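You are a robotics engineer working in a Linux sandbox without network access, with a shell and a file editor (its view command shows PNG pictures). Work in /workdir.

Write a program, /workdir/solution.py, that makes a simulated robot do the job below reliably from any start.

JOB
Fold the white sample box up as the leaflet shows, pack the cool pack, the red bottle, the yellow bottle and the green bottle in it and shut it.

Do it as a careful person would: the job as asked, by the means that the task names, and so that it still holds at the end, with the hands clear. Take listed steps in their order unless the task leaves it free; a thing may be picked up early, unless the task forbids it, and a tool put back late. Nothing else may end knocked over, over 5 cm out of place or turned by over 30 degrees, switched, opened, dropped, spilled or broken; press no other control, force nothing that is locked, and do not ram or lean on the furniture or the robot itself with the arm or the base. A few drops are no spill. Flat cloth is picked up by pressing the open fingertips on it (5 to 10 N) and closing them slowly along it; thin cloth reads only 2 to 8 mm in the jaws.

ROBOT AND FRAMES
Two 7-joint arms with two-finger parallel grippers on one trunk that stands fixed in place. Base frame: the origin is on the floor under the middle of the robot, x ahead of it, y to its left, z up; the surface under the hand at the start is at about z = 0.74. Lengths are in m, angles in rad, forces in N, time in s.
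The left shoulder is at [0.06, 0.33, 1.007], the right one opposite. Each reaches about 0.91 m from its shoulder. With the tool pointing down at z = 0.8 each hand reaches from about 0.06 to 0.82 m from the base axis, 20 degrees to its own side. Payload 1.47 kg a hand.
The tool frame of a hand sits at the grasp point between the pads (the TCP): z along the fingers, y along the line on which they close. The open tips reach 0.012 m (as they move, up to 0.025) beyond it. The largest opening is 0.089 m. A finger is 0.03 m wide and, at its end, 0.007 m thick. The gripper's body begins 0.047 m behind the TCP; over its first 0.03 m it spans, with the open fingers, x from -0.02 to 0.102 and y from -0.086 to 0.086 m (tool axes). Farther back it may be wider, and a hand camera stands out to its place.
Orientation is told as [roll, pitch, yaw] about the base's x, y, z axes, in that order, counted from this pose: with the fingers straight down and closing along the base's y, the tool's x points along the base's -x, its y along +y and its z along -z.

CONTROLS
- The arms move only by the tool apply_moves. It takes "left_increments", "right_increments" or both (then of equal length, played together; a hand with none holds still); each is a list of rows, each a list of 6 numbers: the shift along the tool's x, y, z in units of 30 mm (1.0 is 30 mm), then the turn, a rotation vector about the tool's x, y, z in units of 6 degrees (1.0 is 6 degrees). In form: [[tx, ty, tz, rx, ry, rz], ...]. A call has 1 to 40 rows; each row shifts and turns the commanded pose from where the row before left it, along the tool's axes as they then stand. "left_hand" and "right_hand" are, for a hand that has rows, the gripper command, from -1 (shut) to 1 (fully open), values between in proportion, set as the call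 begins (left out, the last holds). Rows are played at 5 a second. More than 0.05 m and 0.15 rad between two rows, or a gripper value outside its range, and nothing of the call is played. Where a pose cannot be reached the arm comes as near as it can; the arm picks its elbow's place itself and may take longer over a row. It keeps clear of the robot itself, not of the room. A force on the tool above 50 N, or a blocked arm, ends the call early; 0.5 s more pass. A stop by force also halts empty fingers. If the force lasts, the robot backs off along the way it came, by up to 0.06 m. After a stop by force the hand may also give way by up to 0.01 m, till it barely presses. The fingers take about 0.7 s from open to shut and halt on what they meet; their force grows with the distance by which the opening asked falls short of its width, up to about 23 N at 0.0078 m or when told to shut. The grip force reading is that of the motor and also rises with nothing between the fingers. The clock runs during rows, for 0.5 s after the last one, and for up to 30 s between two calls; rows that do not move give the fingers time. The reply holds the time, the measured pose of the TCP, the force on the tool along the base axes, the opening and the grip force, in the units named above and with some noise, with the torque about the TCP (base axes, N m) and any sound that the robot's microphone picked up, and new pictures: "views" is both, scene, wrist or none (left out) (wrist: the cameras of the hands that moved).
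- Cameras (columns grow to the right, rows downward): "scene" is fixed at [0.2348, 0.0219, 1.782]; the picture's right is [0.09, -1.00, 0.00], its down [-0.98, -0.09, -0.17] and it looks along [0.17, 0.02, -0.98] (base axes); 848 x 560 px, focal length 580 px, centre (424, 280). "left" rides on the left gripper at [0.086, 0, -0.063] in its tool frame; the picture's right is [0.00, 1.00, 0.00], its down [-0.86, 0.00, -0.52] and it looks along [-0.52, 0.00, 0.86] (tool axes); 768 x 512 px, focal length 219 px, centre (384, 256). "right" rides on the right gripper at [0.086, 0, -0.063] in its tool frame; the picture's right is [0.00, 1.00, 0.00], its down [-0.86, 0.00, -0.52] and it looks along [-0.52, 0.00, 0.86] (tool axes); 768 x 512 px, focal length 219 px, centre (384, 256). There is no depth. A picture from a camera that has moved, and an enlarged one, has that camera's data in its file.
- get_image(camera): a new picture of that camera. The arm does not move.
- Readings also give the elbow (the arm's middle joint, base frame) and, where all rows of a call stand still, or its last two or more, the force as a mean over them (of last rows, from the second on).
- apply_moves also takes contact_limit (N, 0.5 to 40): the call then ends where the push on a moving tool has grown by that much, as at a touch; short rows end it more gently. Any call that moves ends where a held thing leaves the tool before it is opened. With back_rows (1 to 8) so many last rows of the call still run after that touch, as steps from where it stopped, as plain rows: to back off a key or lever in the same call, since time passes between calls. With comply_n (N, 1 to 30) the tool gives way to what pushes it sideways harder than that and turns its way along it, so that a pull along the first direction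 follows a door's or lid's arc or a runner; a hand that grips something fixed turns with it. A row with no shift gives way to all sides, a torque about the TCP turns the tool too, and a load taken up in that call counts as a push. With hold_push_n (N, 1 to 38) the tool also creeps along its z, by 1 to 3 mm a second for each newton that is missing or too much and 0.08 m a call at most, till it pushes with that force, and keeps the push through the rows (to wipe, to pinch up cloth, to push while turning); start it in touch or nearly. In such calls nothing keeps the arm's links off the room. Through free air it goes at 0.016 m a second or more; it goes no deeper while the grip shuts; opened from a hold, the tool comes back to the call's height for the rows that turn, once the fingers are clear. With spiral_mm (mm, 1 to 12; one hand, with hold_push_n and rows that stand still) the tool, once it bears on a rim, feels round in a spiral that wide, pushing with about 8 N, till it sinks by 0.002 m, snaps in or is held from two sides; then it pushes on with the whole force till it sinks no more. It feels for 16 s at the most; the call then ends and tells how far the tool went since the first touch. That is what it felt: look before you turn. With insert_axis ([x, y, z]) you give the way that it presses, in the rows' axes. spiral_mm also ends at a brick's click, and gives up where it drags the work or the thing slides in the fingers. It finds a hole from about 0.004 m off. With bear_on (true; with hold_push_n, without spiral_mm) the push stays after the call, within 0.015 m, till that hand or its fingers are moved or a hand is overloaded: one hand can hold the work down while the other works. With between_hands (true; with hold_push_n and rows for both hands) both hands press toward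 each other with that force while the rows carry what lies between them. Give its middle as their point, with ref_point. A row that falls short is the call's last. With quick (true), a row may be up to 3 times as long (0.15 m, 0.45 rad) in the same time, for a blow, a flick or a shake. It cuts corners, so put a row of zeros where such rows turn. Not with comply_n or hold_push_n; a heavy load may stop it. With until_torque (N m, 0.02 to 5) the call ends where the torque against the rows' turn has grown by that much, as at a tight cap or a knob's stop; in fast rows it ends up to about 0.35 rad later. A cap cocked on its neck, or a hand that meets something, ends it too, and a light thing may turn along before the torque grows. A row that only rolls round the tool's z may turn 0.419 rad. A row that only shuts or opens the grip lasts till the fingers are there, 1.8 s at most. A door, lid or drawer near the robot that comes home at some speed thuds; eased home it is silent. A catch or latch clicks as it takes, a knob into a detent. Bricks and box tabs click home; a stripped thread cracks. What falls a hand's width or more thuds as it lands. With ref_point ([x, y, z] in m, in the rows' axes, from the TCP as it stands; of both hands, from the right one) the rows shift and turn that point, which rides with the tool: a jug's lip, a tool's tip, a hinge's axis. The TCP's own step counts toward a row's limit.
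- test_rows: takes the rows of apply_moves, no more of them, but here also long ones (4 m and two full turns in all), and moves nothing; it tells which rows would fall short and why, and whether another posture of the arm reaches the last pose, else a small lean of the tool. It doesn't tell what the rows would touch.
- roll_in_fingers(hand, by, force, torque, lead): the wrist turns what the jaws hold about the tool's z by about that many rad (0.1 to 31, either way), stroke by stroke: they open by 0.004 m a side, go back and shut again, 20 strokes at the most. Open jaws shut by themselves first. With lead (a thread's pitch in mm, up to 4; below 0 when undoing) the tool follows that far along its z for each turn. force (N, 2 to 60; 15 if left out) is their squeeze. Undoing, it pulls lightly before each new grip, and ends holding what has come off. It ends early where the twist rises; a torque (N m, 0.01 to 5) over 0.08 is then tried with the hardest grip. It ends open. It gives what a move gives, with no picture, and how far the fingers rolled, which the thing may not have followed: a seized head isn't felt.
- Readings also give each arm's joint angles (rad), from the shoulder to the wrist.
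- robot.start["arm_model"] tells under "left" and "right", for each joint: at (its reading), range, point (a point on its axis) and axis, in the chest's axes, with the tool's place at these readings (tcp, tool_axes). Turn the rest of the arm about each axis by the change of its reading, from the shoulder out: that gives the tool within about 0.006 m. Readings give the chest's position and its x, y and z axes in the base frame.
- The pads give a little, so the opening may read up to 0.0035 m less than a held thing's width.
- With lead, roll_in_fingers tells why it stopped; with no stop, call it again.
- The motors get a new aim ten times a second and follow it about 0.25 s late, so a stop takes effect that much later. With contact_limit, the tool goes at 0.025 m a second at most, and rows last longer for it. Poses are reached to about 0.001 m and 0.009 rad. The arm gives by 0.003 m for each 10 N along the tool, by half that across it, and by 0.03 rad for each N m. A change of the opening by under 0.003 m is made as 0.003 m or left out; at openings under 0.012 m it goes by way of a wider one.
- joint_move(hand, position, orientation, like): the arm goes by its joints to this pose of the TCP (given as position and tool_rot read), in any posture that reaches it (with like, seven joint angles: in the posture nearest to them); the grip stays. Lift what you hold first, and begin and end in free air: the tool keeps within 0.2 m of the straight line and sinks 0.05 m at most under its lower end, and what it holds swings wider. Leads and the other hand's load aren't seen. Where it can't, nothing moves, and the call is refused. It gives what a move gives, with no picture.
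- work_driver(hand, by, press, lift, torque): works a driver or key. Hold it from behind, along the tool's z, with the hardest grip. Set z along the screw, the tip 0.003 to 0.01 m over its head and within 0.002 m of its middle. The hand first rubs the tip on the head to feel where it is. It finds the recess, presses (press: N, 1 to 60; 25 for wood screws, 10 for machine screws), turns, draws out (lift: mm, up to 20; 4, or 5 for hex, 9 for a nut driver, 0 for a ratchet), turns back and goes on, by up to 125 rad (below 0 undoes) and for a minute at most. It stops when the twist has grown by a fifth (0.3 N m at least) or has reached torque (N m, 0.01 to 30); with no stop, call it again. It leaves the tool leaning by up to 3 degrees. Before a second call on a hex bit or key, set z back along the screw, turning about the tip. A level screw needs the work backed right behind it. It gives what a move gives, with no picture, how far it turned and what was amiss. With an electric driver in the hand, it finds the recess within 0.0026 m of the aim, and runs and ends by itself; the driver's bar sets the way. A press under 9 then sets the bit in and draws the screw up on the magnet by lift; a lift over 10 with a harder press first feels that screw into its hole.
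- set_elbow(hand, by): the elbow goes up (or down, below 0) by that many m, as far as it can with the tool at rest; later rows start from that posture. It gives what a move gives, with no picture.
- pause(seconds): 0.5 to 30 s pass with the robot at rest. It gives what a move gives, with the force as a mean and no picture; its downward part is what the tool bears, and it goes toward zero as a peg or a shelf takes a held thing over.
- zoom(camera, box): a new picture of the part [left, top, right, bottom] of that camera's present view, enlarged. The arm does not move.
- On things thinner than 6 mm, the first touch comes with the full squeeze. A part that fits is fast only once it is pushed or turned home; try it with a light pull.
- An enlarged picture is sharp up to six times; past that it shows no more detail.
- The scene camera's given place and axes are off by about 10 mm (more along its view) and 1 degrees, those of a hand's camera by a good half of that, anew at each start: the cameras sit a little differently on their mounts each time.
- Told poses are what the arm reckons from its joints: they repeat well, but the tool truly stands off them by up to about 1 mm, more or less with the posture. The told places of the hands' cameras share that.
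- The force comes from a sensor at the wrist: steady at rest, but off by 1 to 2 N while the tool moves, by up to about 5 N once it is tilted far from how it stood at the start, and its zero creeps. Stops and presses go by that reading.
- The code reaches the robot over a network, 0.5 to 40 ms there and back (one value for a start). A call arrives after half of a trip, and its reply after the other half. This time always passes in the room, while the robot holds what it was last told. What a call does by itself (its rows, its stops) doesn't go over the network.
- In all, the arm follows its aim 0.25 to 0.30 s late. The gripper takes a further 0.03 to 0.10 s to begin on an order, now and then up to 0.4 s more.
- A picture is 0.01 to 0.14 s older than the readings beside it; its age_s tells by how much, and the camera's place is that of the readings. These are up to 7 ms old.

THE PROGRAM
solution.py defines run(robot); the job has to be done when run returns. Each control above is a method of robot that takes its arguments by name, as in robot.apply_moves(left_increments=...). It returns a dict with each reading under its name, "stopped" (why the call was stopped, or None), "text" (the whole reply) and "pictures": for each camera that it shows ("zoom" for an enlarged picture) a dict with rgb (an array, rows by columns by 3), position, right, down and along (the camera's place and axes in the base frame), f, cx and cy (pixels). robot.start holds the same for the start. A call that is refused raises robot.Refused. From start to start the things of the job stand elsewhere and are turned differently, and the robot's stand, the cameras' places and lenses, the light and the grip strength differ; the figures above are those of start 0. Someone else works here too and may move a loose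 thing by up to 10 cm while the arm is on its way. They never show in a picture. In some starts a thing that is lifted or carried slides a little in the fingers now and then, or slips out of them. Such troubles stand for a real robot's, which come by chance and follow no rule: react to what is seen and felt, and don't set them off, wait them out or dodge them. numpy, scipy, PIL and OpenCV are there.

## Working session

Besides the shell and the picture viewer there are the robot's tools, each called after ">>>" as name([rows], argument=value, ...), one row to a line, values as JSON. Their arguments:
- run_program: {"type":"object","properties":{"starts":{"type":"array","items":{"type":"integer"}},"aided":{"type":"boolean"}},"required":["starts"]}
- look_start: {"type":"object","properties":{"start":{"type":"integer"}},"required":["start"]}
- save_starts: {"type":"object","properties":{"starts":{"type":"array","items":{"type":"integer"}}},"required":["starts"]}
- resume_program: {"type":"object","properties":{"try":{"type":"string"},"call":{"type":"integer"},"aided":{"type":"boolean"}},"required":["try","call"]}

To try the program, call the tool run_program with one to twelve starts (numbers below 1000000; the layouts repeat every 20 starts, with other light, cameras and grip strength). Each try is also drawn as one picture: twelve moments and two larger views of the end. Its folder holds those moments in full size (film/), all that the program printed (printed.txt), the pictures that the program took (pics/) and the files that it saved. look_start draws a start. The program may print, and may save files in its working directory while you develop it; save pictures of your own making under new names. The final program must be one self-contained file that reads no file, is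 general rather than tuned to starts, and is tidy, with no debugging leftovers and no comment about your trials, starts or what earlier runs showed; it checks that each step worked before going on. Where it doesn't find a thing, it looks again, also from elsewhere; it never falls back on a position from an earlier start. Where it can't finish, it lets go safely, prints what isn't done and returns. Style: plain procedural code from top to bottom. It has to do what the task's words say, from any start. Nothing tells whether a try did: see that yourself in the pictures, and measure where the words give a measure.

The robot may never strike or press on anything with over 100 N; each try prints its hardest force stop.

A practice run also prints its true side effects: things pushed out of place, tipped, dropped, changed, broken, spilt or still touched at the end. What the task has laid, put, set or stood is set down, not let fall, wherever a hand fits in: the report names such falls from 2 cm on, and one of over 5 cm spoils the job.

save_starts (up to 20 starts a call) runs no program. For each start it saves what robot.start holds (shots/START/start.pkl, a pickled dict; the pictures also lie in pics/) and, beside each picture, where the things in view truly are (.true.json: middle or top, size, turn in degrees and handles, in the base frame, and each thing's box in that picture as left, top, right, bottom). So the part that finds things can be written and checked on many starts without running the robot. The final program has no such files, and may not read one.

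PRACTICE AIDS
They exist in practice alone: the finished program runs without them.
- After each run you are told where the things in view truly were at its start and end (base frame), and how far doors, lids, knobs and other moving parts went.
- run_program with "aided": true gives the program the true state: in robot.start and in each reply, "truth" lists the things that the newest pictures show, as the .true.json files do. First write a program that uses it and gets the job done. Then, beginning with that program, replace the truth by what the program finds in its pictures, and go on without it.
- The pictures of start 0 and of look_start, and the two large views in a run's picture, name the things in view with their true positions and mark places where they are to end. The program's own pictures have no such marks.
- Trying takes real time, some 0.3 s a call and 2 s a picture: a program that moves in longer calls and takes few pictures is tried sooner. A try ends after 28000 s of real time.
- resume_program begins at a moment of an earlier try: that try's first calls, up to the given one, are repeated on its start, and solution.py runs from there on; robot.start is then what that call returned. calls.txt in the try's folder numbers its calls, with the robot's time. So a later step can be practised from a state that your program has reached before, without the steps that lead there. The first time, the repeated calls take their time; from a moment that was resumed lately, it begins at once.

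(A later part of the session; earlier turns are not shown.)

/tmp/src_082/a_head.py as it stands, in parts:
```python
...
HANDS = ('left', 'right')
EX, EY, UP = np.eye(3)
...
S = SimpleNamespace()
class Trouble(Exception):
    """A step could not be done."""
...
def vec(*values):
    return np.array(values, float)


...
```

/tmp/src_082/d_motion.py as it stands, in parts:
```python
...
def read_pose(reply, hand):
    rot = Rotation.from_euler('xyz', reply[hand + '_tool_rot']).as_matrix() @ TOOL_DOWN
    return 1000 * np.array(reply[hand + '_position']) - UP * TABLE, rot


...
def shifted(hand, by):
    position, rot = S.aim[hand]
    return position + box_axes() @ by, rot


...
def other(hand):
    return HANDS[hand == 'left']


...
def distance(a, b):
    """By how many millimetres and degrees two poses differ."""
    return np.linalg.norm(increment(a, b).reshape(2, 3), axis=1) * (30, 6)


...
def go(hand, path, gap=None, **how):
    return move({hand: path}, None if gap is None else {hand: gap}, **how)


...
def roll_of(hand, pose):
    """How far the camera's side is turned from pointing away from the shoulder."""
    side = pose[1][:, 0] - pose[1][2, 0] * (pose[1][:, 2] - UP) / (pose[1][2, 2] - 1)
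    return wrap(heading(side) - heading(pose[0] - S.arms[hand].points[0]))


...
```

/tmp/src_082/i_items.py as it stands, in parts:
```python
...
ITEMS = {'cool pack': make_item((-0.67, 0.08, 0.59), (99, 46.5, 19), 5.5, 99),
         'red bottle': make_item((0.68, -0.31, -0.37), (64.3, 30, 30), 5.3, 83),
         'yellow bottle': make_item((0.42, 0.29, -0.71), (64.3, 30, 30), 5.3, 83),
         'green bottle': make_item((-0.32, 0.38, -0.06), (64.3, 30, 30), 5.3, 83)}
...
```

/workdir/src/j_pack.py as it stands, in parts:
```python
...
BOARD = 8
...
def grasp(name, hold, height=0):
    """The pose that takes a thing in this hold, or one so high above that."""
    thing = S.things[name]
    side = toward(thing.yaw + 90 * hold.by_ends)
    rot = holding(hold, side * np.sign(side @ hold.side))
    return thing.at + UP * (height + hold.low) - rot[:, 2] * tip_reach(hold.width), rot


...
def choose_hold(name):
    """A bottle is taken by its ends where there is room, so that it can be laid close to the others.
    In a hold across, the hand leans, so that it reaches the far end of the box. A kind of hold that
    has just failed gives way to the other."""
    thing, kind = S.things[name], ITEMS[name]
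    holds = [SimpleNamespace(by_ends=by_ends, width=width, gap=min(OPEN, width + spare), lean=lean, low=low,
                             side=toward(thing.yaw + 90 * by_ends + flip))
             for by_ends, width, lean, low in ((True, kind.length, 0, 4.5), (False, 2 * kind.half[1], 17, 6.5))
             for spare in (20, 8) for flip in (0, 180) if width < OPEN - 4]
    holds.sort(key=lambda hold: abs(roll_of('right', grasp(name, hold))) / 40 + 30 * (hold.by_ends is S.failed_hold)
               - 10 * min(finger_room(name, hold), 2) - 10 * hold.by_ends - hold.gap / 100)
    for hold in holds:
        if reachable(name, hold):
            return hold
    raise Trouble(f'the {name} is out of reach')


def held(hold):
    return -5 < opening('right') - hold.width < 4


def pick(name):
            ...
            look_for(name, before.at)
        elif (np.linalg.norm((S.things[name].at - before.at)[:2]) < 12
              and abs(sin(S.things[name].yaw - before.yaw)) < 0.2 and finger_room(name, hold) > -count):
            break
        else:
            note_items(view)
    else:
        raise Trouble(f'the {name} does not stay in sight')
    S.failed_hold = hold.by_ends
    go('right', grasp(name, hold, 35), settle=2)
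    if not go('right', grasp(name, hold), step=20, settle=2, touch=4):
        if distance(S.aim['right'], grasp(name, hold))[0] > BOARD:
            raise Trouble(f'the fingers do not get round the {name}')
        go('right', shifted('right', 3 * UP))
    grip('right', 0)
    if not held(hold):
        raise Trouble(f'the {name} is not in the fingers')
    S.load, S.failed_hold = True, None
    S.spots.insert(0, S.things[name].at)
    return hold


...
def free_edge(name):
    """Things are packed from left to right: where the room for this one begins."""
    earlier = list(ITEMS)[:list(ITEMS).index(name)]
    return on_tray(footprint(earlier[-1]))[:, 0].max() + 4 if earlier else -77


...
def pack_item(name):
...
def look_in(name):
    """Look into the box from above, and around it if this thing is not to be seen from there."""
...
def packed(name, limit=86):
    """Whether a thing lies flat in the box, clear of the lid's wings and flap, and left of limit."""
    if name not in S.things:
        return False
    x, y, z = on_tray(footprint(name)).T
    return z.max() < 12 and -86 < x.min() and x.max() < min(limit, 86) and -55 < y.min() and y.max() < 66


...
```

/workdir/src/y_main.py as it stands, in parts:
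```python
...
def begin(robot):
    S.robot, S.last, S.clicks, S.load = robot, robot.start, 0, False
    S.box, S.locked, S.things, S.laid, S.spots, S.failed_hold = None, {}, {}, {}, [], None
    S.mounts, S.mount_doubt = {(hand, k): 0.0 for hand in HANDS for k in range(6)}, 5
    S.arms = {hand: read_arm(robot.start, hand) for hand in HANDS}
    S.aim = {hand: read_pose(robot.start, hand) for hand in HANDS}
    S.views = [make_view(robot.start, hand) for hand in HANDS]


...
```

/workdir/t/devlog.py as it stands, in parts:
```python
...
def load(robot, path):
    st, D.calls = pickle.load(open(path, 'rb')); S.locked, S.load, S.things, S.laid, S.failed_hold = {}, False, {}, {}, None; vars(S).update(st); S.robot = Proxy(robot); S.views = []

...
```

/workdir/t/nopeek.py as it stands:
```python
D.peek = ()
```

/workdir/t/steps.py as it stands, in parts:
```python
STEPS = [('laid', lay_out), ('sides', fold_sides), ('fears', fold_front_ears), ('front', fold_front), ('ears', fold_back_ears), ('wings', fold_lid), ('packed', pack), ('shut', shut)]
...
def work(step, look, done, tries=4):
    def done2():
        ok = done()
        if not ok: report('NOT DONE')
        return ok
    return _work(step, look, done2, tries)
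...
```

```bash
cd /workdir; grep -vE "HEARD" runs/085_start512/log.txt | cut -c1-210 | tail -42; grep -nE "pick|carry|put|release|lay_aside" runs/085_start512/trace.txt | cut -c1-150 | sed -n 28,100p; cat t/x.py
```

```text
   [22] STOP stopped in row 2 (left hand): the held thing left the tool; the commanded pose is now the 
   [34] STOP stopped in row 2 (left hand): the held thing left the tool; the commanded pose is now the 
   [45] STOP stopped in row 2 (left hand): the held thing left the tool; the commanded pose is now the 
[63] t129 laid box 469 251 -62.2 seen 0.87 err [1.  0.4] -0.1 
[111] t213 sides box 467 251 -62.4 seen 0.90 err [0.7 0.1] -0.2 ls 74/74 lfe -4/-5 lbe -6/-5 rs 71/72
[144] t270 fears box 467 250 -62.3 seen 0.89 err [0.8 0.3] -0.2 ls 67/66 lfe 87/87 lbe -6/-5 rs 63/64 rfe 86/86
   [177] STOP stopped in row 3 (right hand): the held thing left the tool; the commanded pose is now the
[200] t373 front box 468 252 -60.9 seen 0.75 err [-1.5  0.8] -0.2 front 90/89 top 84/79 inner 95/100 ls 89/88 lfe 90/90 lbe -4/-5 rs 89/90 rfe 90/90
[248] t462 ears box 463 219 -92.6 seen 0.89 err [0.6 1.8] -0.3 front 90/89 top 84/88 inner 95/91 ls 89/89 lfe 90/90 lbe 91/90 rs 89/90 rfe 90/90 rbe 91/91
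[294] t571 wings box 456 221 -94.0 seen 0.87 err [0.5 1.2] 0.0 front 90/? top 84/88 inner 95/? back 38/? flap 55/? ls 89/89 lfe 90/90 lbe 90/90 lw 53/51 rs 89/90 rfe 90/90 rbe 90/90 rw 50/51
   [301] hold cool pack across gap 66 room 34.8 [ 492.8 -124.1    8. ] 13 ([0.492, -0.123, 0.758], -77.0, 0)
   [307] STOP stopped in row 2 (right hand): the force on the tool changed by as much as was asked; the 
[307] TROUBLE the fingers do not get round the cool pack
[313] cool pack at [306.8  73.3   8. ] 108 miss 0.87 true [298.2  70.1  18. ] 16 tilt 0
[313] t600 NOT DONE box 456 222 -93.9 seen 0.82 err [-0.3  1.2] 0.1 front 90/89 top 84/88 inner 95/91 back 38/38 flap 55/? ls 89/89 lfe 90/90 lbe 90/90 lw 53/? rs 89/90 rfe 90/90 rbe 91/90 rw 50/?
   [316] hold cool pack across gap 54 room 7.4 [508.7 -88.8   8. ] 14 ([0.506, -0.08, 0.758], -78.0, 0)
   [320] hold cool pack across gap 54 room -1.5 [505.8 -80.8   8. ] 12 ([0.506, -0.08, 0.758], -78.0, 0)
   [324] hold cool pack across gap 54 room -1.1 [505.7 -81.2   8. ] 12 ([0.506, -0.08, 0.758], -78.0, 0)
[341] cool pack at [-53.6   2.    3. ] 89 miss 0.18 true [-53.3   2.   13. ] -0 tilt 0
   [341] hold red bottle ends gap 89 room 27.4 [405.5  -9.    8. ] 102 ([0.408, -0.026, 0.763], -77.0, 0)
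   [345] hold red bottle ends gap 89 room 25.6 [409.5 -27.9   8. ] -76 ([0.408, -0.026, 0.763], -77.0, 0)
   [353] STOP stopped in row 3 (right hand): the held thing left the tool; the commanded pose is now the
[353] TROUBLE the red bottle slipped out of the fingers
   [354] STOP stopped in row 1 (right hand): the force on the tool changed by as much as was asked; the 
[359] red bottle at [235.3 -32.6   8. ] -165 miss 0.19 true [253.  -28.9  23. ] 16 tilt 0
[359] t666 NOT DONE box 456 222 -93.9 seen 0.78 err [-0.5  1. ] 0.0 front 90/89 top 84/88 inner 95/91 back 38/38 flap 55/? ls 89/89 lfe 90/90 lbe 90/90 lw 53/? rs 89/90 rfe 90/90 rbe 91/90 rw 50/?
   [362] hold red bottle ends gap 89 room 24.6 [407.6 -10.1   8. ] 101 ([0.41, -0.028, 0.763], -78.0, 0)
   [366] hold red bottle ends gap 89 room 25.4 [411.8 -29.8   8. ] -77 ([0.41, -0.028, 0.763], -78.0, 0)
[383] red bottle at [-11.3   1.9   3. ] 90 miss 0.21 true [-11.1   1.   18. ] 90 tilt 0
   [383] hold yellow bottle ends gap 89 room 29.2 [466.4 -12.3   8. ] -79 ([0.466, -0.011, 0.763], -78.0, 0)
[400] yellow bottle at [22.7  2.9  3. ] 90 miss 0.23 true [21.9  2.2 18. ] 90 tilt 0
   [400] hold green bottle ends gap 89 room 60.3 [529.3 -10.9   0. ] -78 ([0.525, 0.001, 0.763], -77.0, 0)
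[417] green bottle at [57.4  1.7  3. ] 89 miss 0.47 true [56.3  1.4 18. ] 90 tilt 0
[417] t764 packed box 456 222 -93.9 seen 0.83 err [-0.4  1.2] 0.1 front 90/89 top 84/88 inner 95/91 back 39/38 flap 55/? ls 89/89 lfe 90/90 lbe 90/90 lw 54/? rs 89/90 rfe 90/90 rbe 90/90 rw 50/?
[431] t798 LID 22s m211 box 453 220 -93.9 seen 0.68 err [1.9 1.1] 0.1 front 90/89 top 84/88 inner 95/91 back 90/? lid 62/62 flap 53/55 ls 89/? lfe 90/90 lbe 91/? lw 86/86 rs 89/89 rfe 90/90 rbe 91/? rw 87/87
   [444] STOP stopped in row 3 (left hand): the held thing left the tool; the commanded pose is now the 
[448] t852 LID 23s m186 box 455 222 -93.3 seen 0.68 err [0.4 1.1] -0.3 front 90/89 top 84/88 inner 95/91 back 86/? lid 81/79 flap 87/95 ls 89/? lfe 90/90 lbe 91/? lw 86/87 rs 89/89 rfe 90/90 rbe 91/? rw 87/87
[454] t882 LID 23s m292 box 455 223 -93.3 seen 0.71 err [-0.7  1.5] -0.3 front 90/89 top 84/88 inner 95/91 back 87/? lid 93/93 flap 92/86 ls 89/? lfe 90/90 lbe 91/? lw 87/87 rs 89/89 rfe 90/90 rbe 91/? rw 87/87
[454] t882 shut box 455 223 -93.3 seen 0.71 err [-0.7  1.5] -0.3 front 90/89 top 84/88 inner 95/91 back 87/? lid 93/93 flap 92/86 ls 89/? lfe 90/90 lbe 91/? lw 87/87 rs 89/89 rfe 90/90 rbe 91/? rw 87/87
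335:335 carry:1625<put:1680<pack_item:1697 | R5 tip[-53.5   2.2  56.3] F[-0.1  0.3 -0.7] g48.0
336:336 put:1681<pack_item:1697<pack:1721 | R5 tip[-53.7   1.8   9.5] F[-0.2  0.3 -0.2] g48.0
337:337 release:1631<put:1684<pack_item:1697 | R4 tip[-53.7   1.6  10. ] F[-0.2  0.4  0.3] g52.0
338:338 release:1633<put:1684<pack_item:1697 | R5 tip[-53.2   1.1  72.3] F[-0.1  0.5  0. ] g52.0
342:342 fly:596<pick:1599<pack_item:1694 | R10 tip[234.8 -35.5 181. ] F[0.2 0.6 0. ] g88.7
343:343 swing_to:550<fly:597<pick:1599 | R0 tip[234.3 -35.2 182.2] F[-0.1  0.5  0. ] g88.7
344:344 fly:598<pick:1599<pack_item:1694 | R5 tip[234.6 -35.   67.9] F[-0.1  0.6 -0.1] g88.7
345:345 pick:1600<pack_item:1694<pack:1721 right true [ 0.1 -1. ] -0.0 top 88 inner 91 ls 89 lbe 90 lw 51 rs 90 rfe 90 rbe 90 rw 51
346:346 fly:596<pick:1599<pack_item:1694 | R6 tip[252.6 -29.8 181.9] F[-0.1  0.7 -0.1] g88.7
347:347 swing_to:550<fly:597<pick:1599 | R0 tip[252.2 -29.8 181.8] F[-0.1  0.6 -0.1] g88.7
348:348 fly:598<pick:1599<pack_item:1694 | R5 tip[252.2 -29.6  67.6] F[ 0.2  0.5 -0.1] g88.7
349:349 pick:1600<pack_item:1694<pack:1721 right true [ 0.1 -1. ] -0.0 top 88 ls 89 lfe 90 lbe 90 lw 51 rs 90 rfe 90 rbe 90 rw 51
350:350 pick:1611<pack_item:1694<pack:1721 | R3 tip[253.  -31.6  49.9] F[-0.1  0.6 -0.2] g88.7
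351:351 pick:1612<pack_item:1694<pack:1721 | R4 tip[252.8 -32.2  14.7] F[ 0.1  0.6 -0.1] g88.7
352:352 pick:1616<pack_item:1694<pack:1721 | R4 tip[252.7 -32.1  12.7] F[0.  0.6 0.1] g82.8
353:353 carry:1625<put:1674<pack_item:1697 | R3 tip[252.9 -31.8  42.9] F[ 0.2  0.3 -0.7] g35.5 STOP
363:363 fly:596<pick:1599<pack_item:1694 | R10 tip[235.3 -32.2 181.9] F[-0.   0.3 -0.3] g88.7
364:364 swing_to:550<fly:597<pick:1599 | R0 tip[235.1 -31.9 182. ] F[-0.   0.3 -0.1] g88.7
365:365 fly:598<pick:1599<pack_item:1694 | R5 tip[235.6 -32.5  67.7] F[ 0.1  0.5 -0.1] g88.7
366:366 pick:1600<pack_item:1694<pack:1721 right true [ 0.5 -0.9] -0.1 top 88 inner 91 ls 89 lbe 90 lw 51 rs 90 rfe 90 rbe 90 rw 51
367:367 fly:596<pick:1599<pack_item:1694 | R6 tip[255.  -26.8 182.1] F[-0.   0.4  0. ] g88.7
368:368 swing_to:550<fly:597<pick:1599 | R0 tip[254.5 -26.8 182. ] F[-0.   0.4 -0.1] g88.7
369:369 fly:598<pick:1599<pack_item:1694 | R5 tip[254.6 -27.1  67.6] F[ 0.1  0.4 -0.1] g88.7
370:370 pick:1600<pack_item:1694<pack:1721 right true [ 0.5 -0.9] -0.1 top 88 ls 89 lfe 90 lbe 90 lw 51 rs 90 rfe 90 rbe 90 rw 51
371:371 pick:1611<pack_item:1694<pack:1721 | R3 tip[254.7 -26.6  50.1] F[ 0.1  0.4 -0.3] g88.7
372:372 pick:1612<pack_item:1694<pack:1721 | R4 tip[255.4 -26.8  14.8] F[ 0.1  0.3 -0. ] g88.7
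373:373 pick:1616<pack_item:1694<pack:1721 | R4 tip[255.2 -26.9  12.8] F[-0.   0.3  0.1] g82.8
374:374 carry:1625<put:1674<pack_item:1697 | R3 tip[255.  -26.4  52.9] F[ 0.2  0.4 -0.7] g82.8
375:375 carry:1625<put:1675<pack_item:1697 | R26 tip[-11.1   1.3  54.1] F[ 0.3  0.4 -0.6] g82.8
376:376 track:744<put:1677<pack_item:1697 right true [ 0.5 -1. ] -0.0 front 89 top 88 inner 91 back 38 ls 89 lfe 90 lbe 90 rs 90 rfe 90 rbe 90
377:377 carry:1625<put:1680<pack_item:1697 | R5 tip[-11.    1.3  54.3] F[ 0.3  0.5 -0.7] g82.8
378:378 put:1681<pack_item:1697<pack:1721 | R5 tip[-11.6   1.6   7.7] F[-0.   0.6  0.3] g82.8
379:379 release:1631<put:1684<pack_item:1697 | R4 tip[-11.6   1.6  10. ] F[0.1 0.4 0.1] g88.7
380:380 release:1633<put:1684<pack_item:1697 | R5 tip[-11.2   1.5  71.3] F[ 0.2  0.2 -0.4] g88.7
384:384 fly:596<pick:1599<pack_item:1694 | R10 tip[232.6  25.5 181.2] F[-0.1  0.8 -0.2] g88.7
385:385 swing_to:550<fly:597<pick:1599 | R0 tip[232.7  26.6 181.9] F[ 0.2  0.5 -0.1] g88.7
386:386 fly:598<pick:1599<pack_item:1694 | R5 tip[233.1  25.9  67.9] F[ 0.3  0.5 -0.2] g88.7
387:387 pick:1600<pack_item:1694<pack:1721 right true [ 0.1 -1. ] -0.0 back 38 ls 89 lfe 90 lbe 90 lw 51 rs 90 rfe 90 rbe 90 rw 51
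388:388 pick:1611<pack_item:1694<pack:1721 | R3 tip[233.9  25.4  49.8] F[ 0.1  0.5 -0.3] g88.7
389:389 pick:1612<pack_item:1694<pack:1721 | R4 tip[233.8  25.4  14.9] F[ 0.2  0.4 -0.2] g88.7
390:390 pick:1616<pack_item:1694<pack:1721 | R4 tip[233.7  25.4  12.9] F[ 0.1  0.4 -0.1] g82.8
391:391 carry:1625<put:1674<pack_item:1697 | R3 tip[234.1  25.5  52.7] F[ 0.3  0.4 -0.8] g82.8
392:392 carry:1625<put:1675<pack_item:1697 | R24 tip[23.1  1.4 54.1] F[ 0.2  0.2 -0.7] g82.8
393:393 track:744<put:1677<pack_item:1697 right true [ 0.1 -1.1] -0.1 front 89 top 88 inner 91 back 38 ls 89 lfe 90 lbe 90 rs 90 rfe 90 rbe 90
394:394 carry:1625<put:1680<pack_item:1697 | R5 tip[22.8  2.1 54.7] F[ 0.2  0.5 -0.7] g82.8
395:395 put:1681<pack_item:1697<pack:1721 | R5 tip[23.1  2.6  7.9] F[0.1 0.5 0.1] g82.8
396:396 release:1631<put:1684<pack_item:1697 | R4 tip[22.7  1.9  9.9] F[ 0.2  0.5 -0. ] g88.7
397:397 release:1633<put:1684<pack_item:1697 | R5 tip[23.9  1.8 72.1] F[ 0.1  0.6 -0.2] g88.7
401:401 fly:596<pick:1599<pack_item:1694 | R10 tip[227.3  87.5 182.1] F[ 0.2  0.3 -0.1] g88.7
402:402 swing_to:550<fly:597<pick:1599 | R0 tip[226.7  88.3 182.2] F[ 0.2  0.3 -0.5] g88.7
403:403 fly:598<pick:1599<pack_item:1694 | R6 tip[227.1  88.6  59.9] F[ 0.2  0.4 -0.1] g88.7
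404:404 pick:1600<pack_item:1694<pack:1721 right true [ 0.2 -1. ] -0.0 back 38 ls 89 lbe 90 lw 51 rs 90 rfe 90 rbe 90 rw 51
405:405 pick:1611<pack_item:1694<pack:1721 | R3 tip[218.6  83.9  50.1] F[-0.   0.5 -0.2] g88.7
406:406 pick:1612<pack_item:1694<pack:1721 | R4 tip[218.2  83.7  14.6] F[ 0.1  0.5 -0.1] g88.7
407:407 pick:1616<pack_item:1694<pack:1721 | R4 tip[218.1  83.7  12.7] F[0.  0.4 0.1] g82.8
408:408 carry:1625<put:1674<pack_item:1697 | R3 tip[217.9  84.1  52.9] F[ 0.3  0.4 -0.7] g82.8
409:409 carry:1625<put:1675<pack_item:1697 | R23 tip[57.4  2.1 54.9] F[ 0.2  0.3 -0.7] g82.8
410:410 track:744<put:1677<pack_item:1697 right true [ 0.  -1.1] -0.0 front 89 top 88 inner 91 back 38 lfe 90 lbe 90 rs 90 rfe 90 rbe 90 rw 51
411:411 carry:1625<put:1680<pack_item:1697 | R5 tip[57.3  2.  54.9] F[ 0.3  0.4 -0.8] g82.8
412:412 put:1681<pack_item:1697<pack:1721 | R5 tip[57.4  2.2  7.9] F[-0.2  0.2  0. ] g82.8
413:413 release:1631<put:1684<pack_item:1697 | R4 tip[57.4  2.1 10.2] F[0.  0.3 0.1] g88.7
414:414 release:1633<put:1684<pack_item:1697 | R5 tip[57.3  1.4 72.2] F[ 0.1  0.4 -0.1] g88.7
exec(open('/workdir/t/nopeek.py').read())
_shut = shut
def shut2():
    S.last = S.robot.pause(seconds=0.5); S.aim = {h: read_pose(S.last, h) for h in HANDS}
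    S.box.update(x=443, y=219, yaw=-92.3)
    look_at_lid(); _shut()
STEPS[-1] = ('shut', shut2)
```

```bash
cd /workdir && python3 - <<'P'
p='src/j_pack.py'; s=open(p).read()
s=s.replace('''A kind of hold that
    has just failed gives way to the other."""''','''A kind of hold that
    has just failed at this place gives way to the other."""''')
s=s.replace('''    holds.sort(key=lambda hold: abs(roll_of('right', grasp(name, hold))) / 40 + 30 * (hold.by_ends is S.failed_hold)
''','''    failed = [by_ends for by_ends, at in S.failed_holds if np.linalg.norm(at - thing.at) < 25]
    holds.sort(key=lambda hold: abs(roll_of('right', grasp(name, hold))) / 40 + 30 * failed.count(hold.by_ends)
''')
s=s.replace('''    S.failed_hold = hold.by_ends
''','''    S.failed_holds.append((hold.by_ends, S.things[name].at))
''')
s=s.replace("S.load, S.failed_hold = True, None","S.load, S.failed_holds = True, []")
s=s.replace('''A kind of hold that
    has just failed at this place gives way to the other."""''','''A kind of hold that
    has failed at this place gives way to the other."""''')
open(p,'w').write(s)
p='src/y_main.py'; s=open(p).read()
s=s.replace("S.spots, S.failed_hold = None, {}, {}, {}, [], None","S.spots, S.failed_holds = None, {}, {}, {}, [], []")
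open(p,'w').write(s)
P
sed -i 's/S.failed_hold = {}, False, {}, {}, None;/S.failed_holds = {}, False, {}, {}, [];/' t/devlog.py
sed -n 345,356p runs/084_start512/calls.txt
cat > t/x.py <<'P'
exec(open('/workdir/t/nopeek.py').read())
def pack2():
    S.last = S.robot.pause(seconds=0.5); S.aim = {h: read_pose(S.last, h) for h in HANDS}
    S.box.update(x=460, y=218, yaw=-93)
    S.things['cool pack'] = S.laid['cool pack'] = SimpleNamespace(at=vec(466, 270, 3), yaw=-2)
    S.things['red bottle'] = S.laid['red bottle'] = SimpleNamespace(at=vec(463, 230, 3), yaw=-2)
    S.spots = [vec(467, -13, 8), vec(408, -26, 8), vec(492, -123, 8)]
    look_in('yellow bottle')
    for name in list(ITEMS)[2:]:
        limit = free_edge(name) + 2 * ITEMS[name].half[1] + 14
        work(lambda: pack_item(name), lambda: look_in(name), lambda: packed(name, limit), 6)
STEPS[-2] = ('packed', pack2)
P
EXTRA=t/x.py ./go.sh 085_start512:wings packed
```

```text
345 658.8 s apply_moves
346 660.0 s apply_moves
347 662.7 s apply_moves
348 664.3 s apply_moves
349 666.2 s apply_moves
350 669.9 s apply_moves
351 670.0 s get_image
352 670.1 s get_image
353 672.0 s apply_moves
354 672.8 s joint_move
355 673.8 s apply_moves
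356 677.5 s apply_moves
2045 solution.py
```

>>> resume_program(try="084_start512", call=352, aided=true)

```text
start 512: the program ran to its end; ended at 923 s after 175 calls; force stops 0; side effects: none; picture: runs/086_start512/film.png
truly, at the start (base frame, m): white sample box middle [0.602, 0.259, 0.741], turned -110.0 degrees; cool pack middle [0.492, -0.123, 0.758], turned -77.0 degrees; white sample box inside top [0.604, 0.259, 0.743], turned -110.0 degrees; red bottle middle [0.408, -0.026, 0.763], turned -77.0 degrees; yellow bottle middle [0.467, -0.013, 0.763], turned -77.0 degrees; green bottle middle [0.525, 0.001, 0.763], turned -77.0 degrees; white sample board middle [0.479, -0.065, 0.744], turned -77.0 degrees; white sample box inner wall middle [0.471, 0.308, 0.741], turned to 0.0 degrees (shut 90.0, open 0.0); white sample box right front ear middle [0.474, 0.181, 0.741], turned to -0.0 degrees (shut 90.0, open 0.0); white sample box wall top middle [0.494, 0.299, 0.741], turned to -0.0 degrees (shut 90.0, open 0.0); white sample box front wall middle [0.517, 0.291, 0.741], turned to -0.0 degrees (shut 90.0, open 0.0); white sample box right side middle [0.561, 0.148, 0.741], turned to 0.0 degrees (shut 90.0, open 0.0); white sample box left front ear middle [0.556, 0.402, 0.741], turned to -0.0 degrees (shut 90.0, open 0.0); white sample box left side middle [0.643, 0.37, 0.741], turned to 0.0 degrees (shut 90.0, open 0.0); white sample box right back ear middle [0.646, 0.117, 0.741], turned to 0.0 degrees (shut 90.0, open 0.0); white sample box back wall middle [0.687, 0.228, 0.741], turned to -0.0 degrees (shut 90.0, open 0.0)
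truly, at the end (base frame, m): white sample box middle [0.46, 0.218, 0.741], turned -93.0 degrees; cool pack middle [0.466, 0.27, 0.753], turned -92.0 degrees; white sample box inside top [0.462, 0.218, 0.743], turned -93.0 degrees; red bottle middle [0.463, 0.23, 0.758], turned -2.0 degrees; yellow bottle middle [0.447, 0.054, 0.761], turned -77.0 degrees; green bottle middle [0.525, 0.001, 0.763], turned -77.0 degrees; white sample box wall top middle [0.394, 0.221, 0.785], turned to 87.6 degrees (shut 90.0, open 0.0); white sample box inner wall middle [0.398, 0.221, 0.764], turned to 91.4 degrees (shut 90.0, open 0.0); white sample box front wall middle [0.391, 0.221, 0.763], turned to 89.3 degrees (shut 90.0, open 0.0); white sample box right side middle [0.456, 0.121, 0.763], turned to 89.4 degrees (shut 90.0, open 0.0); white sample box left side middle [0.465, 0.315, 0.763], turned to 89.0 degrees (shut 90.0, open 0.0); white sample box right back ear middle [0.523, 0.143, 0.763], turned to 90.3 degrees (shut 90.0, open 0.0); white sample box left back ear middle [0.529, 0.287, 0.763], turned to 89.6 degrees (shut 90.0, open 0.0); white sample box back wall middle [0.547, 0.214, 0.755], turned to 37.1 degrees (shut 90.0, open 0.0); white sample box lid middle [0.615, 0.211, 0.806], turned to -0.1 degrees (shut 90.0, open 0.0); white sample box right lid wing middle [0.605, 0.109, 0.818], turned to 49.9 degrees (shut 90.0, open 0.0)
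truly, parts that move: white sample box inner wall turns from 90 (shut) to 0 (open) degrees: 0 at the start, 0 to 109.5 on the way, 91.4 at the end; white sample box right front ear turns from 90 (shut) to 0 (open) degrees: -0 at the start, -8.5 to 167.8 on the way, 89.5 at the end; white sample box wall top turns from 90 (shut) to 0 (open) degrees: -0 at the start, -0 to 97.6 on the way, 87.6 at the end; white sample box front wall turns from 90 (shut) to 0 (open) degrees: -0 at the start, -0 to 91.6 on the way, 89.3 at the end; white sample box right side turns from 90 (shut) to 0 (open) degrees: 0 at the start, 0 to 138.9 on the way, 89.4 at the end; white sample box left front ear turns from 90 (shut) to 0 (open) degrees: -0 at the start, -16.8 to 168.9 on the way, 89.5 at the end; white sample box left side turns from 90 (shut) to 0 (open) degrees: 0 at the start, 0 to 142.6 on the way, 89 at the end; white sample box right back ear turns from 90 (shut) to 0 (open) degrees: 0 at the start, -8.4 to 172 on the way, 90.3 at the end
FAILED in packed 467 <run_path>.Trouble: the fingers do not get round the yellow bottle
```

```bash
cd /workdir; grep -vE "HEARD" runs/086_start512/log.txt | cut -c1-190 | head -60; grep -E "pick:|let_go" runs/086_start512/trace.txt | grep -vE "fly|swing" | cut -c1-130 | head -40
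```

```text
[298] yellow bottle at [162.1 -16.5   0. ] -170 miss 0.42 true [173.7 -13.9  22. ] 11 tilt 89
   [301] hold yellow bottle across gap 50 room 26.7 [437.9  56.8   0. ] 98 ([0.44, 0.045, 0.762], -81.0, 89)
   [305] hold yellow bottle ends gap 89 room 13.4 [443.   42.8   8. ] -81 ([0.44, 0.045, 0.762], -81.0, 89)
   [311] STOP stopped in row 2 (right hand): the force on the tool changed by as much as was asked; the 
[311] TROUBLE the fingers do not get round the yellow bottle
[317] yellow bottle at [164.2 -17.3   0. ] -168 miss 0.40 true [175.  -13.5  22. ] 14 tilt 90
[317] t701 NOT DONE box 461 218 -92.5 seen 0.84 err [-0.2  1. ] 0.2 front 90/89 top 84/88 inner 95/91 back 38/37 flap 55/? ls 89/89 lfe 90/90 lbe 90/90 lw 53/? rs 89/89 rfe 90/90 rbe 90/90 r
   [320] hold yellow bottle across gap 50 room 28.7 [436.7  54.9   0. ] 99 ([0.44, 0.044, 0.762], -79.0, 90)
   [324] hold yellow bottle across gap 50 room 25.4 [442.4  42.4   8. ] -79 ([0.44, 0.044, 0.762], -79.0, 90)
   [331] hold yellow bottle ends gap 89 room 13.7 [442.4  43.1   8. ] -79 ([0.44, 0.044, 0.762], -79.0, 90)
   [333] STOP stopped in row 4 (right hand): the force on the tool changed by as much as was asked; the 
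   [335] hold yellow bottle ends gap 89 room 13.7 [442.4  43.1   8. ] -79 ([0.44, 0.044, 0.762], -79.0, 90)
   [341] STOP stopped in row 2 (right hand): the force on the tool changed by as much as was asked; the 
[341] TROUBLE the fingers do not get round the yellow bottle
[347] yellow bottle at [162.2 -15.5   0. ] -167 miss 0.45 true [173.9 -11.7  22. ] 14 tilt 90
[347] t745 NOT DONE box 461 218 -92.5 seen 0.82 err [-0.3  1.2] 0.2 front 90/89 top 84/88 inner 95/91 back 38/37 flap 55/? ls 89/89 lfe 90/90 lbe 90/90 lw 53/? rs 89/89 rfe 90/90 rbe 91/90 r
   [350] hold yellow bottle across gap 50 room 27.4 [438.7  56.9   0. ] 100 ([0.442, 0.045, 0.762], -79.0, 90)
   [354] hold yellow bottle across gap 50 room 24.2 [444.3  42.7   8. ] -78 ([0.442, 0.045, 0.762], -79.0, 90)
   [361] hold yellow bottle ends gap 89 room 13.2 [444.   43.9   8. ] -78 ([0.442, 0.045, 0.762], -79.0, 90)
   [363] STOP stopped in row 4 (right hand): the force on the tool changed by as much as was asked; the 
   [365] hold yellow bottle ends gap 89 room 13.2 [444.   43.9   8. ] -78 ([0.442, 0.045, 0.762], -79.0, 90)
   [371] STOP stopped in row 2 (right hand): the force on the tool changed by as much as was asked; the 
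[371] TROUBLE the fingers do not get round the yellow bottle
[377] yellow bottle at [162.2 -14.    0. ] -166 miss 0.40 true [173.7  -9.7  22. ] 16 tilt 90
[377] t790 NOT DONE box 461 218 -92.5 seen 0.81 err [-0.2  1.1] 0.2 front 90/89 top 84/88 inner 95/91 back 38/37 flap 55/? ls 89/89 lfe 90/90 lbe 90/90 lw 53/? rs 89/89 rfe 90/90 rbe 91/90 r
   [380] hold yellow bottle across gap 50 room 24.8 [440.2  56.6   0. ] 102 ([0.444, 0.045, 0.762], -77.0, 90)
   [384] hold yellow bottle across gap 50 room 21.0 [446.5  43.5   8. ] -77 ([0.444, 0.045, 0.762], -77.0, 90)
   [391] hold yellow bottle ends gap 89 room 12.8 [446.1  44.5   8. ] -77 ([0.444, 0.045, 0.762], -77.0, 90)
   [393] STOP stopped in row 4 (right hand): the force on the tool changed by as much as was asked; the 
   [395] hold yellow bottle ends gap 89 room 12.8 [446.1  44.5   8. ] -77 ([0.444, 0.045, 0.762], -77.0, 90)
   [401] STOP stopped in row 2 (right hand): the force on the tool changed by as much as was asked; the 
[401] TROUBLE the fingers do not get round the yellow bottle
[407] yellow bottle at [161.3 -12.5   0. ] -166 miss 0.44 true [172.7  -8.8  22. ] 16 tilt 90
[407] t834 NOT DONE box 461 218 -92.5 seen 0.83 err [-0.2  1.1] 0.2 front 90/89 top 84/88 inner 95/91 back 38/37 flap 55/? ls 89/89 lfe 90/90 lbe 90/90 lw 54/? rs 89/89 rfe 90/90 rbe 91/90 r
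   [410] hold yellow bottle across gap 50 room 22.6 [441.7  57.5   0. ] 102 ([0.445, 0.046, 0.762], -77.0, 90)
   [414] hold yellow bottle across gap 50 room 19.4 [447.7  44.2   8. ] -77 ([0.445, 0.046, 0.762], -77.0, 90)
   [421] hold yellow bottle ends gap 89 room 12.4 [447.4  45.    8. ] -77 ([0.445, 0.046, 0.762], -77.0, 90)
   [423] STOP stopped in row 3 (right hand): the force on the tool changed by as much as was asked; the 
   [425] hold yellow bottle ends gap 89 room 12.4 [447.4  45.    8. ] -77 ([0.445, 0.046, 0.762], -77.0, 90)
   [431] STOP stopped in row 2 (right hand): the force on the tool changed by as much as was asked; the 
[431] TROUBLE the fingers do not get round the yellow bottle
[437] yellow bottle at [149.1 -11.2   8. ] -168 miss 0.51 true [165.5  -9.1  21. ] 16 tilt 90
[437] t878 NOT DONE box 461 218 -92.5 seen 0.83 err [0.  1.2] 0.2 front 90/89 top 84/88 inner 95/91 back 38/37 flap 55/? ls 89/89 lfe 90/90 lbe 90/90 lw 54/? rs 89/89 rfe 90/90 rbe 90/90 rw 
   [440] hold yellow bottle across gap 50 room 27.7 [443.7  69.4   8. ] 100 ([0.445, 0.053, 0.761], -77.0, 90)
   [444] hold yellow bottle across gap 50 room 20.0 [447.7  50.9   8. ] -77 ([0.445, 0.053, 0.761], -77.0, 90)
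   [451] hold yellow bottle ends gap 89 room 6.8 [447.7  52.7   8. ] -77 ([0.445, 0.053, 0.761], -77.0, 90)
   [453] STOP stopped in row 4 (right hand): the force on the tool changed by as much as was asked; the 
   [455] hold yellow bottle ends gap 89 room 6.8 [447.7  52.7   8. ] -77 ([0.445, 0.053, 0.761], -77.0, 90)
   [461] STOP stopped in row 2 (right hand): the force on the tool changed by as much as was asked; the 
[461] TROUBLE the fingers do not get round the yellow bottle
[467] yellow bottle at [151.9 -10.7   0. ] -166 miss 0.35 true [164.6  -7.   21. ] 15 tilt 90
[467] t922 NOT DONE box 461 218 -92.5 seen 0.81 err [-0.2  1. ] 0.2 front 90/89 top 84/88 inner 95/91 back 38/37 flap 55/? ls 89/89 lfe 90/90 lbe 90/90 lw 54/? rs 89/89 rfe 90/90 rbe 91/90 r
Traceback (most recent call last):
  File "solution.py", line 1958, in stages
    f(); report(n); save(n)
    ~^^
  File "solution.py", line 2041, in pack2
    work(lambda: pack_item(name), lambda: look_in(name), lambda: packed(name, limit), 6)
    ~~~~^^^^^^^^^^^^^^^^^^^^^^^^^^^^^^^^^^^^^^^^^^^^^^^^^^^^^^^^^^^^^^^^^^^^^^^^^^^^^^^^
  File "solution.py", line 2017, in work
305 pick:1601<pack_item:1695<pack2:2041 right true [ 0.  -1.2] -0.2 front 89 top 88 inner 91 back 37 ls 89 rs 89 rfe 90 rbe 90 rw 
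309 pick:1601<pack_item:1695<pack2:2041 right true [ 0.  -1.2] -0.2 front 89 top 88 inner 91 back 37 ls 89 rs 89 rfe 90 rbe 90 rw 
310 pick:1612<pack_item:1695<pack2:2041 | R4 tip[177.6 -12.2  50.4] F[ 0.2  0.4 -0. ] g88.7
311 pick:1613<pack_item:1695<pack2:2041 | R4 tip[176.9 -11.4  29.9] F[0.1 0.5 0.7] g88.7 STOP
312 let_go:609<let_go:2020<pack2:2041 | L4 tip[-229.5   -0.1  170.8] F[0.4 0.3 0.2] g42.5
313 let_go:609<let_go:2020<pack2:2041 | R4 tip[177.1 -12.4  29.9] F[-0.   0.1  0.3] g88.7
314 let_go:614<let_go:2020<pack2:2041 | L8 tip[-229.3   -0.2  220.6] F[0.2 0.  0.1] g42.5 | R8 tip[177.5 -12.3 137.7] F[0.2 0.5 0.
324 pick:1601<pack_item:1695<pack2:2041 right true [ 0.2 -1. ] -0.2 front 89 top 88 inner 91 back 37 ls 89 rs 89 rfe 90 rbe 90 rw 
328 pick:1601<pack_item:1695<pack2:2041 right true [ 0.2 -1. ] -0.2 front 89 top 88 inner 91 back 37 ls 89 rs 89 rfe 90 rbe 90 rw 
329 pick:1612<pack_item:1695<pack2:2041 | R3 tip[175.6 -10.7  51.6] F[ 0.1  0.3 -0.2] g50.0
330 pick:1613<pack_item:1695<pack2:2041 | R4 tip[176.1 -11.   17. ] F[ 0.3  0.6 -0. ] g50.0
331 pick:1617<pack_item:1695<pack2:2041 | R4 tip[175.5 -11.2  15. ] F[0.3 0.6 0.1] g30.0
339 pick:1601<pack_item:1697<pack2:2041 right true [ 0.2 -1. ] -0.2 front 89 top 88 inner 91 back 37 ls 89 rs 89 rfe 90 rbe 90 rw 
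340 pick:1612<pack_item:1697<pack2:2041 | R3 tip[177.1 -10.1  50.3] F[ 0.1  0.6 -0.4] g88.7
341 pick:1613<pack_item:1697<pack2:2041 | R4 tip[177.1 -10.   29.9] F[-0.2  0.7  0.7] g88.7 STOP
342 let_go:609<let_go:2020<pack2:2041 | L4 tip[-230.    -0.   170.9] F[0.1 0.3 0.1] g42.5
343 let_go:609<let_go:2020<pack2:2041 | R4 tip[177.1 -10.   29.9] F[0.  0.7 0.7] g88.7
344 let_go:614<let_go:2020<pack2:2041 | L8 tip[-229.7    0.1  220.9] F[ 0.2  0.4 -0.1] g42.5 | R8 tip[177.9 -10.1 137.6] F[ 0.1  0
354 pick:1601<pack_item:1695<pack2:2041 right true [ 0.3 -1.2] -0.2 front 89 top 88 inner 91 back 37 ls 89 rs 89 rfe 90 rbe 90 rw 
358 pick:1601<pack_item:1695<pack2:2041 right true [ 0.3 -1.2] -0.2 front 89 top 88 inner 91 back 37 ls 89 rs 89 rfe 90 rbe 90 rw 
359 pick:1612<pack_item:1695<pack2:2041 | R3 tip[175.2  -9.4  51. ] F[ 0.   0.6 -0.2] g50.0
360 pick:1613<pack_item:1695<pack2:2041 | R4 tip[175.7  -9.8  16.4] F[0.1 0.4 0.1] g50.0
361 pick:1617<pack_item:1695<pack2:2041 | R4 tip[175.1 -10.   14.4] F[0.2 0.4 0.1] g30.0
369 pick:1601<pack_item:1697<pack2:2041 right true [ 0.3 -1.2] -0.2 front 89 top 88 inner 91 back 37 ls 89 rs 89 rfe 90 rbe 90 rw 
370 pick:1612<pack_item:1697<pack2:2041 | R4 tip[177.1  -9.2  49.6] F[ 0.   0.6 -0.1] g88.7
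371 pick:1613<pack_item:1697<pack2:2041 | R4 tip[176.1  -9.2  29.5] F[0.6 0.3 1.1] g88.7 STOP
372 let_go:609<let_go:2020<pack2:2041 | L4 tip[-230.3    0.   170.6] F[-0.1  0.3  0.2] g42.5
373 let_go:609<let_go:2020<pack2:2041 | R4 tip[176.7  -9.2  29.8] F[0.6 0.2 2. ] g88.7
374 let_go:614<let_go:2020<pack2:2041 | L8 tip[-230.1    0.   220.4] F[-0.   0.2  0.1] g42.5 | R8 tip[176.3  -8.9 138.5] F[ 0.2  0
384 pick:1601<pack_item:1695<pack2:2041 right true [ 0.2 -1.1] -0.2 front 89 top 88 inner 91 back 37 ls 89 rs 89 rfe 90 rbe 90 rw 
388 pick:1601<pack_item:1695<pack2:2041 right true [ 0.2 -1.1] -0.2 front 89 top 88 inner 91 back 37 ls 89 rs 89 rfe 90 rbe 90 rw 
389 pick:1612<pack_item:1695<pack2:2041 | R3 tip[174.7  -7.4  52. ] F[ 0.   0.4 -0.3] g50.0
390 pick:1613<pack_item:1695<pack2:2041 | R4 tip[174.5  -7.5  16.8] F[ 0.1  0.5 -0.2] g50.0
391 pick:1617<pack_item:1695<pack2:2041 | R4 tip[173.9  -7.7  14.8] F[ 0.1  0.5 -0.2] g30.0
399 pick:1601<pack_item:1697<pack2:2041 right true [ 0.2 -1.1] -0.2 front 89 top 88 inner 91 back 37 ls 89 rs 89 rfe 90 rbe 90 rw 
400 pick:1612<pack_item:1697<pack2:2041 | R4 tip[175.5  -7.4  49.6] F[ 0.   0.5 -0.3] g88.5
401 pick:1613<pack_item:1697<pack2:2041 | R4 tip[175.3  -6.6  29.7] F[0.6 0.3 1.5] g88.7 STOP
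402 let_go:609<let_go:2020<pack2:2041 | L4 tip[-230.3   -0.1  170.9] F[-0.1  0.5  0.4] g42.5
403 let_go:609<let_go:2020<pack2:2041 | R4 tip[175.2  -7.1  29.5] F[0.1 1.5 2.2] g88.7
404 let_go:614<let_go:2020<pack2:2041 | L8 tip[-229.8    0.1  221.1] F[-0.1  0.4  0.2] g42.5 | R8 tip[175.6  -7.3 137.1] F[ 0.2  0
```

```bash
cd /workdir && python3 - <<'P'
p='src/j_pack.py'; s=open(p).read()
old=s[s.index("    S.failed_holds.append("):s.index("    S.spots.insert(0")]
new='''    go('right', grasp(name, hold, 35), settle=2)
    touched = not go('right', grasp(name, hold), step=20, settle=2, touch=4)
    down = distance(S.aim['right'], grasp(name, hold))[0] < BOARD
    if down:
        go('right', shifted('right', 3 * UP * touched), 0, settle=3)
    if not (down and held(hold)):
        S.failed_holds.append((hold.by_ends, S.things[name].at))
        raise Trouble(f'the fingers do not get round the {name}')
    S.load = True
'''
s=s.replace(old,new)
open(p,'w').write(s)
P
sed -n '/^def pick/,/^def carry/p' src/j_pack.py; EXTRA=t/x.py ./go.sh 085_start512:wings packed
```

```text
def pick(name):
    """Take hold of a thing, once it has been seen to lie still from close by, and give the hold."""
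    for count in range(6):
        if name not in S.things:
            look_for(name)
        hold, before = choose_hold(name), S.things[name]
        fly('right', grasp(name, hold, 53), hold.gap)
        view = snap('right')
        if not note_items(view, [name]) and count % 3 < 2:
            look_for(name, before.at)
        elif (np.linalg.norm((S.things[name].at - before.at)[:2]) < 12
              and abs(sin(S.things[name].yaw - before.yaw)) < 0.2 and finger_room(name, hold) > -count):
            break
        else:
            note_items(view)
    else:
        raise Trouble(f'the {name} does not stay in sight')
    go('right', grasp(name, hold, 35), settle=2)
    touched = not go('right', grasp(name, hold), step=20, settle=2, touch=4)
    down = distance(S.aim['right'], grasp(name, hold))[0] < BOARD
    if down:
        go('right', shifted('right', 3 * UP * touched), 0, settle=3)
    if not (down and held(hold)):
        S.failed_holds.append((hold.by_ends, S.things[name].at))
        raise Trouble(f'the fingers do not get round the {name}')
    S.load = True
    S.spots.insert(0, S.things[name].at)
    return hold


def carry(name, hold, path):
2044 solution.py
```

>>> resume_program(try="084_start512", call=352, aided=true)

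```text
start 512: the program ran to its end; ended at 787 s after 75 calls; force stops 0; side effects: none; picture: runs/087_start512/film.png
truly, at the start (base frame, m): white sample box middle [0.602, 0.259, 0.741], turned -110.0 degrees; cool pack middle [0.492, -0.123, 0.758], turned -77.0 degrees; white sample box inside top [0.604, 0.259, 0.743], turned -110.0 degrees; red bottle middle [0.408, -0.026, 0.763], turned -77.0 degrees; yellow bottle middle [0.467, -0.013, 0.763], turned -77.0 degrees; green bottle middle [0.525, 0.001, 0.763], turned -77.0 degrees; white sample board middle [0.479, -0.065, 0.744], turned -77.0 degrees; white sample box inner wall middle [0.471, 0.308, 0.741], turned to 0.0 degrees (shut 90.0, open 0.0); white sample box right front ear middle [0.474, 0.181, 0.741], turned to -0.0 degrees (shut 90.0, open 0.0); white sample box wall top middle [0.494, 0.299, 0.741], turned to -0.0 degrees (shut 90.0, open 0.0); white sample box front wall middle [0.517, 0.291, 0.741], turned to -0.0 degrees (shut 90.0, open 0.0); white sample box right side middle [0.561, 0.148, 0.741], turned to 0.0 degrees (shut 90.0, open 0.0); white sample box left front ear middle [0.556, 0.402, 0.741], turned to -0.0 degrees (shut 90.0, open 0.0); white sample box left side middle [0.643, 0.37, 0.741], turned to 0.0 degrees (shut 90.0, open 0.0); white sample box right back ear middle [0.646, 0.117, 0.741], turned to 0.0 degrees (shut 90.0, open 0.0); white sample box back wall middle [0.687, 0.228, 0.741], turned to -0.0 degrees (shut 90.0, open 0.0)
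truly, at the end (base frame, m): white sample box middle [0.46, 0.218, 0.741], turned -93.0 degrees; cool pack middle [0.466, 0.27, 0.753], turned -92.0 degrees; white sample box inside top [0.462, 0.218, 0.743], turned -93.0 degrees; red bottle middle [0.463, 0.23, 0.758], turned -2.0 degrees; yellow bottle middle [0.462, 0.196, 0.758], turned -3.0 degrees; green bottle middle [0.46, 0.162, 0.758], turned -2.0 degrees; white sample box wall top middle [0.394, 0.221, 0.785], turned to 87.6 degrees (shut 90.0, open 0.0); white sample box inner wall middle [0.398, 0.221, 0.764], turned to 91.4 degrees (shut 90.0, open 0.0); white sample box front wall middle [0.391, 0.221, 0.763], turned to 89.3 degrees (shut 90.0, open 0.0); white sample box right side middle [0.456, 0.121, 0.763], turned to 89.4 degrees (shut 90.0, open 0.0); white sample box left side middle [0.465, 0.315, 0.763], turned to 89.0 degrees (shut 90.0, open 0.0); white sample box right back ear middle [0.523, 0.143, 0.763], turned to 90.3 degrees (shut 90.0, open 0.0); white sample box left back ear middle [0.529, 0.287, 0.763], turned to 89.6 degrees (shut 90.0, open 0.0); white sample box back wall middle [0.547, 0.214, 0.755], turned to 37.1 degrees (shut 90.0, open 0.0); white sample box left lid wing middle [0.614, 0.313, 0.818], turned to 50.0 degrees (shut 90.0, open 0.0); white sample box lid middle [0.615, 0.211, 0.806], turned to -0.1 degrees (shut 90.0, open 0.0)
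truly, parts that move: white sample box inner wall turns from 90 (shut) to 0 (open) degrees: 0 at the start, 0 to 91.4 on the way, 91.4 at the end; white sample box right front ear turns from 90 (shut) to 0 (open) degrees: -0 at the start, -0 to 89.5 on the way, 89.5 at the end; white sample box wall top turns from 90 (shut) to 0 (open) degrees: -0 at the start, -0 to 87.6 on the way, 87.6 at the end; white sample box front wall turns from 90 (shut) to 0 (open) degrees: -0 at the start, -0 to 89.3 on the way, 89.3 at the end; white sample box right side turns from 90 (shut) to 0 (open) degrees: 0 at the start, 0 to 89.4 on the way, 89.4 at the end; white sample box left front ear turns from 90 (shut) to 0 (open) degrees: -0 at the start, -0 to 89.5 on the way, 89.5 at the end; white sample box left side turns from 90 (shut) to 0 (open) degrees: 0 at the start, 0 to 89 on the way, 89 at the end; white sample box right back ear turns from 90 (shut) to 0 (open) degrees: 0 at the start, 0 to 90.3 on the way, 90.3 at the end
```

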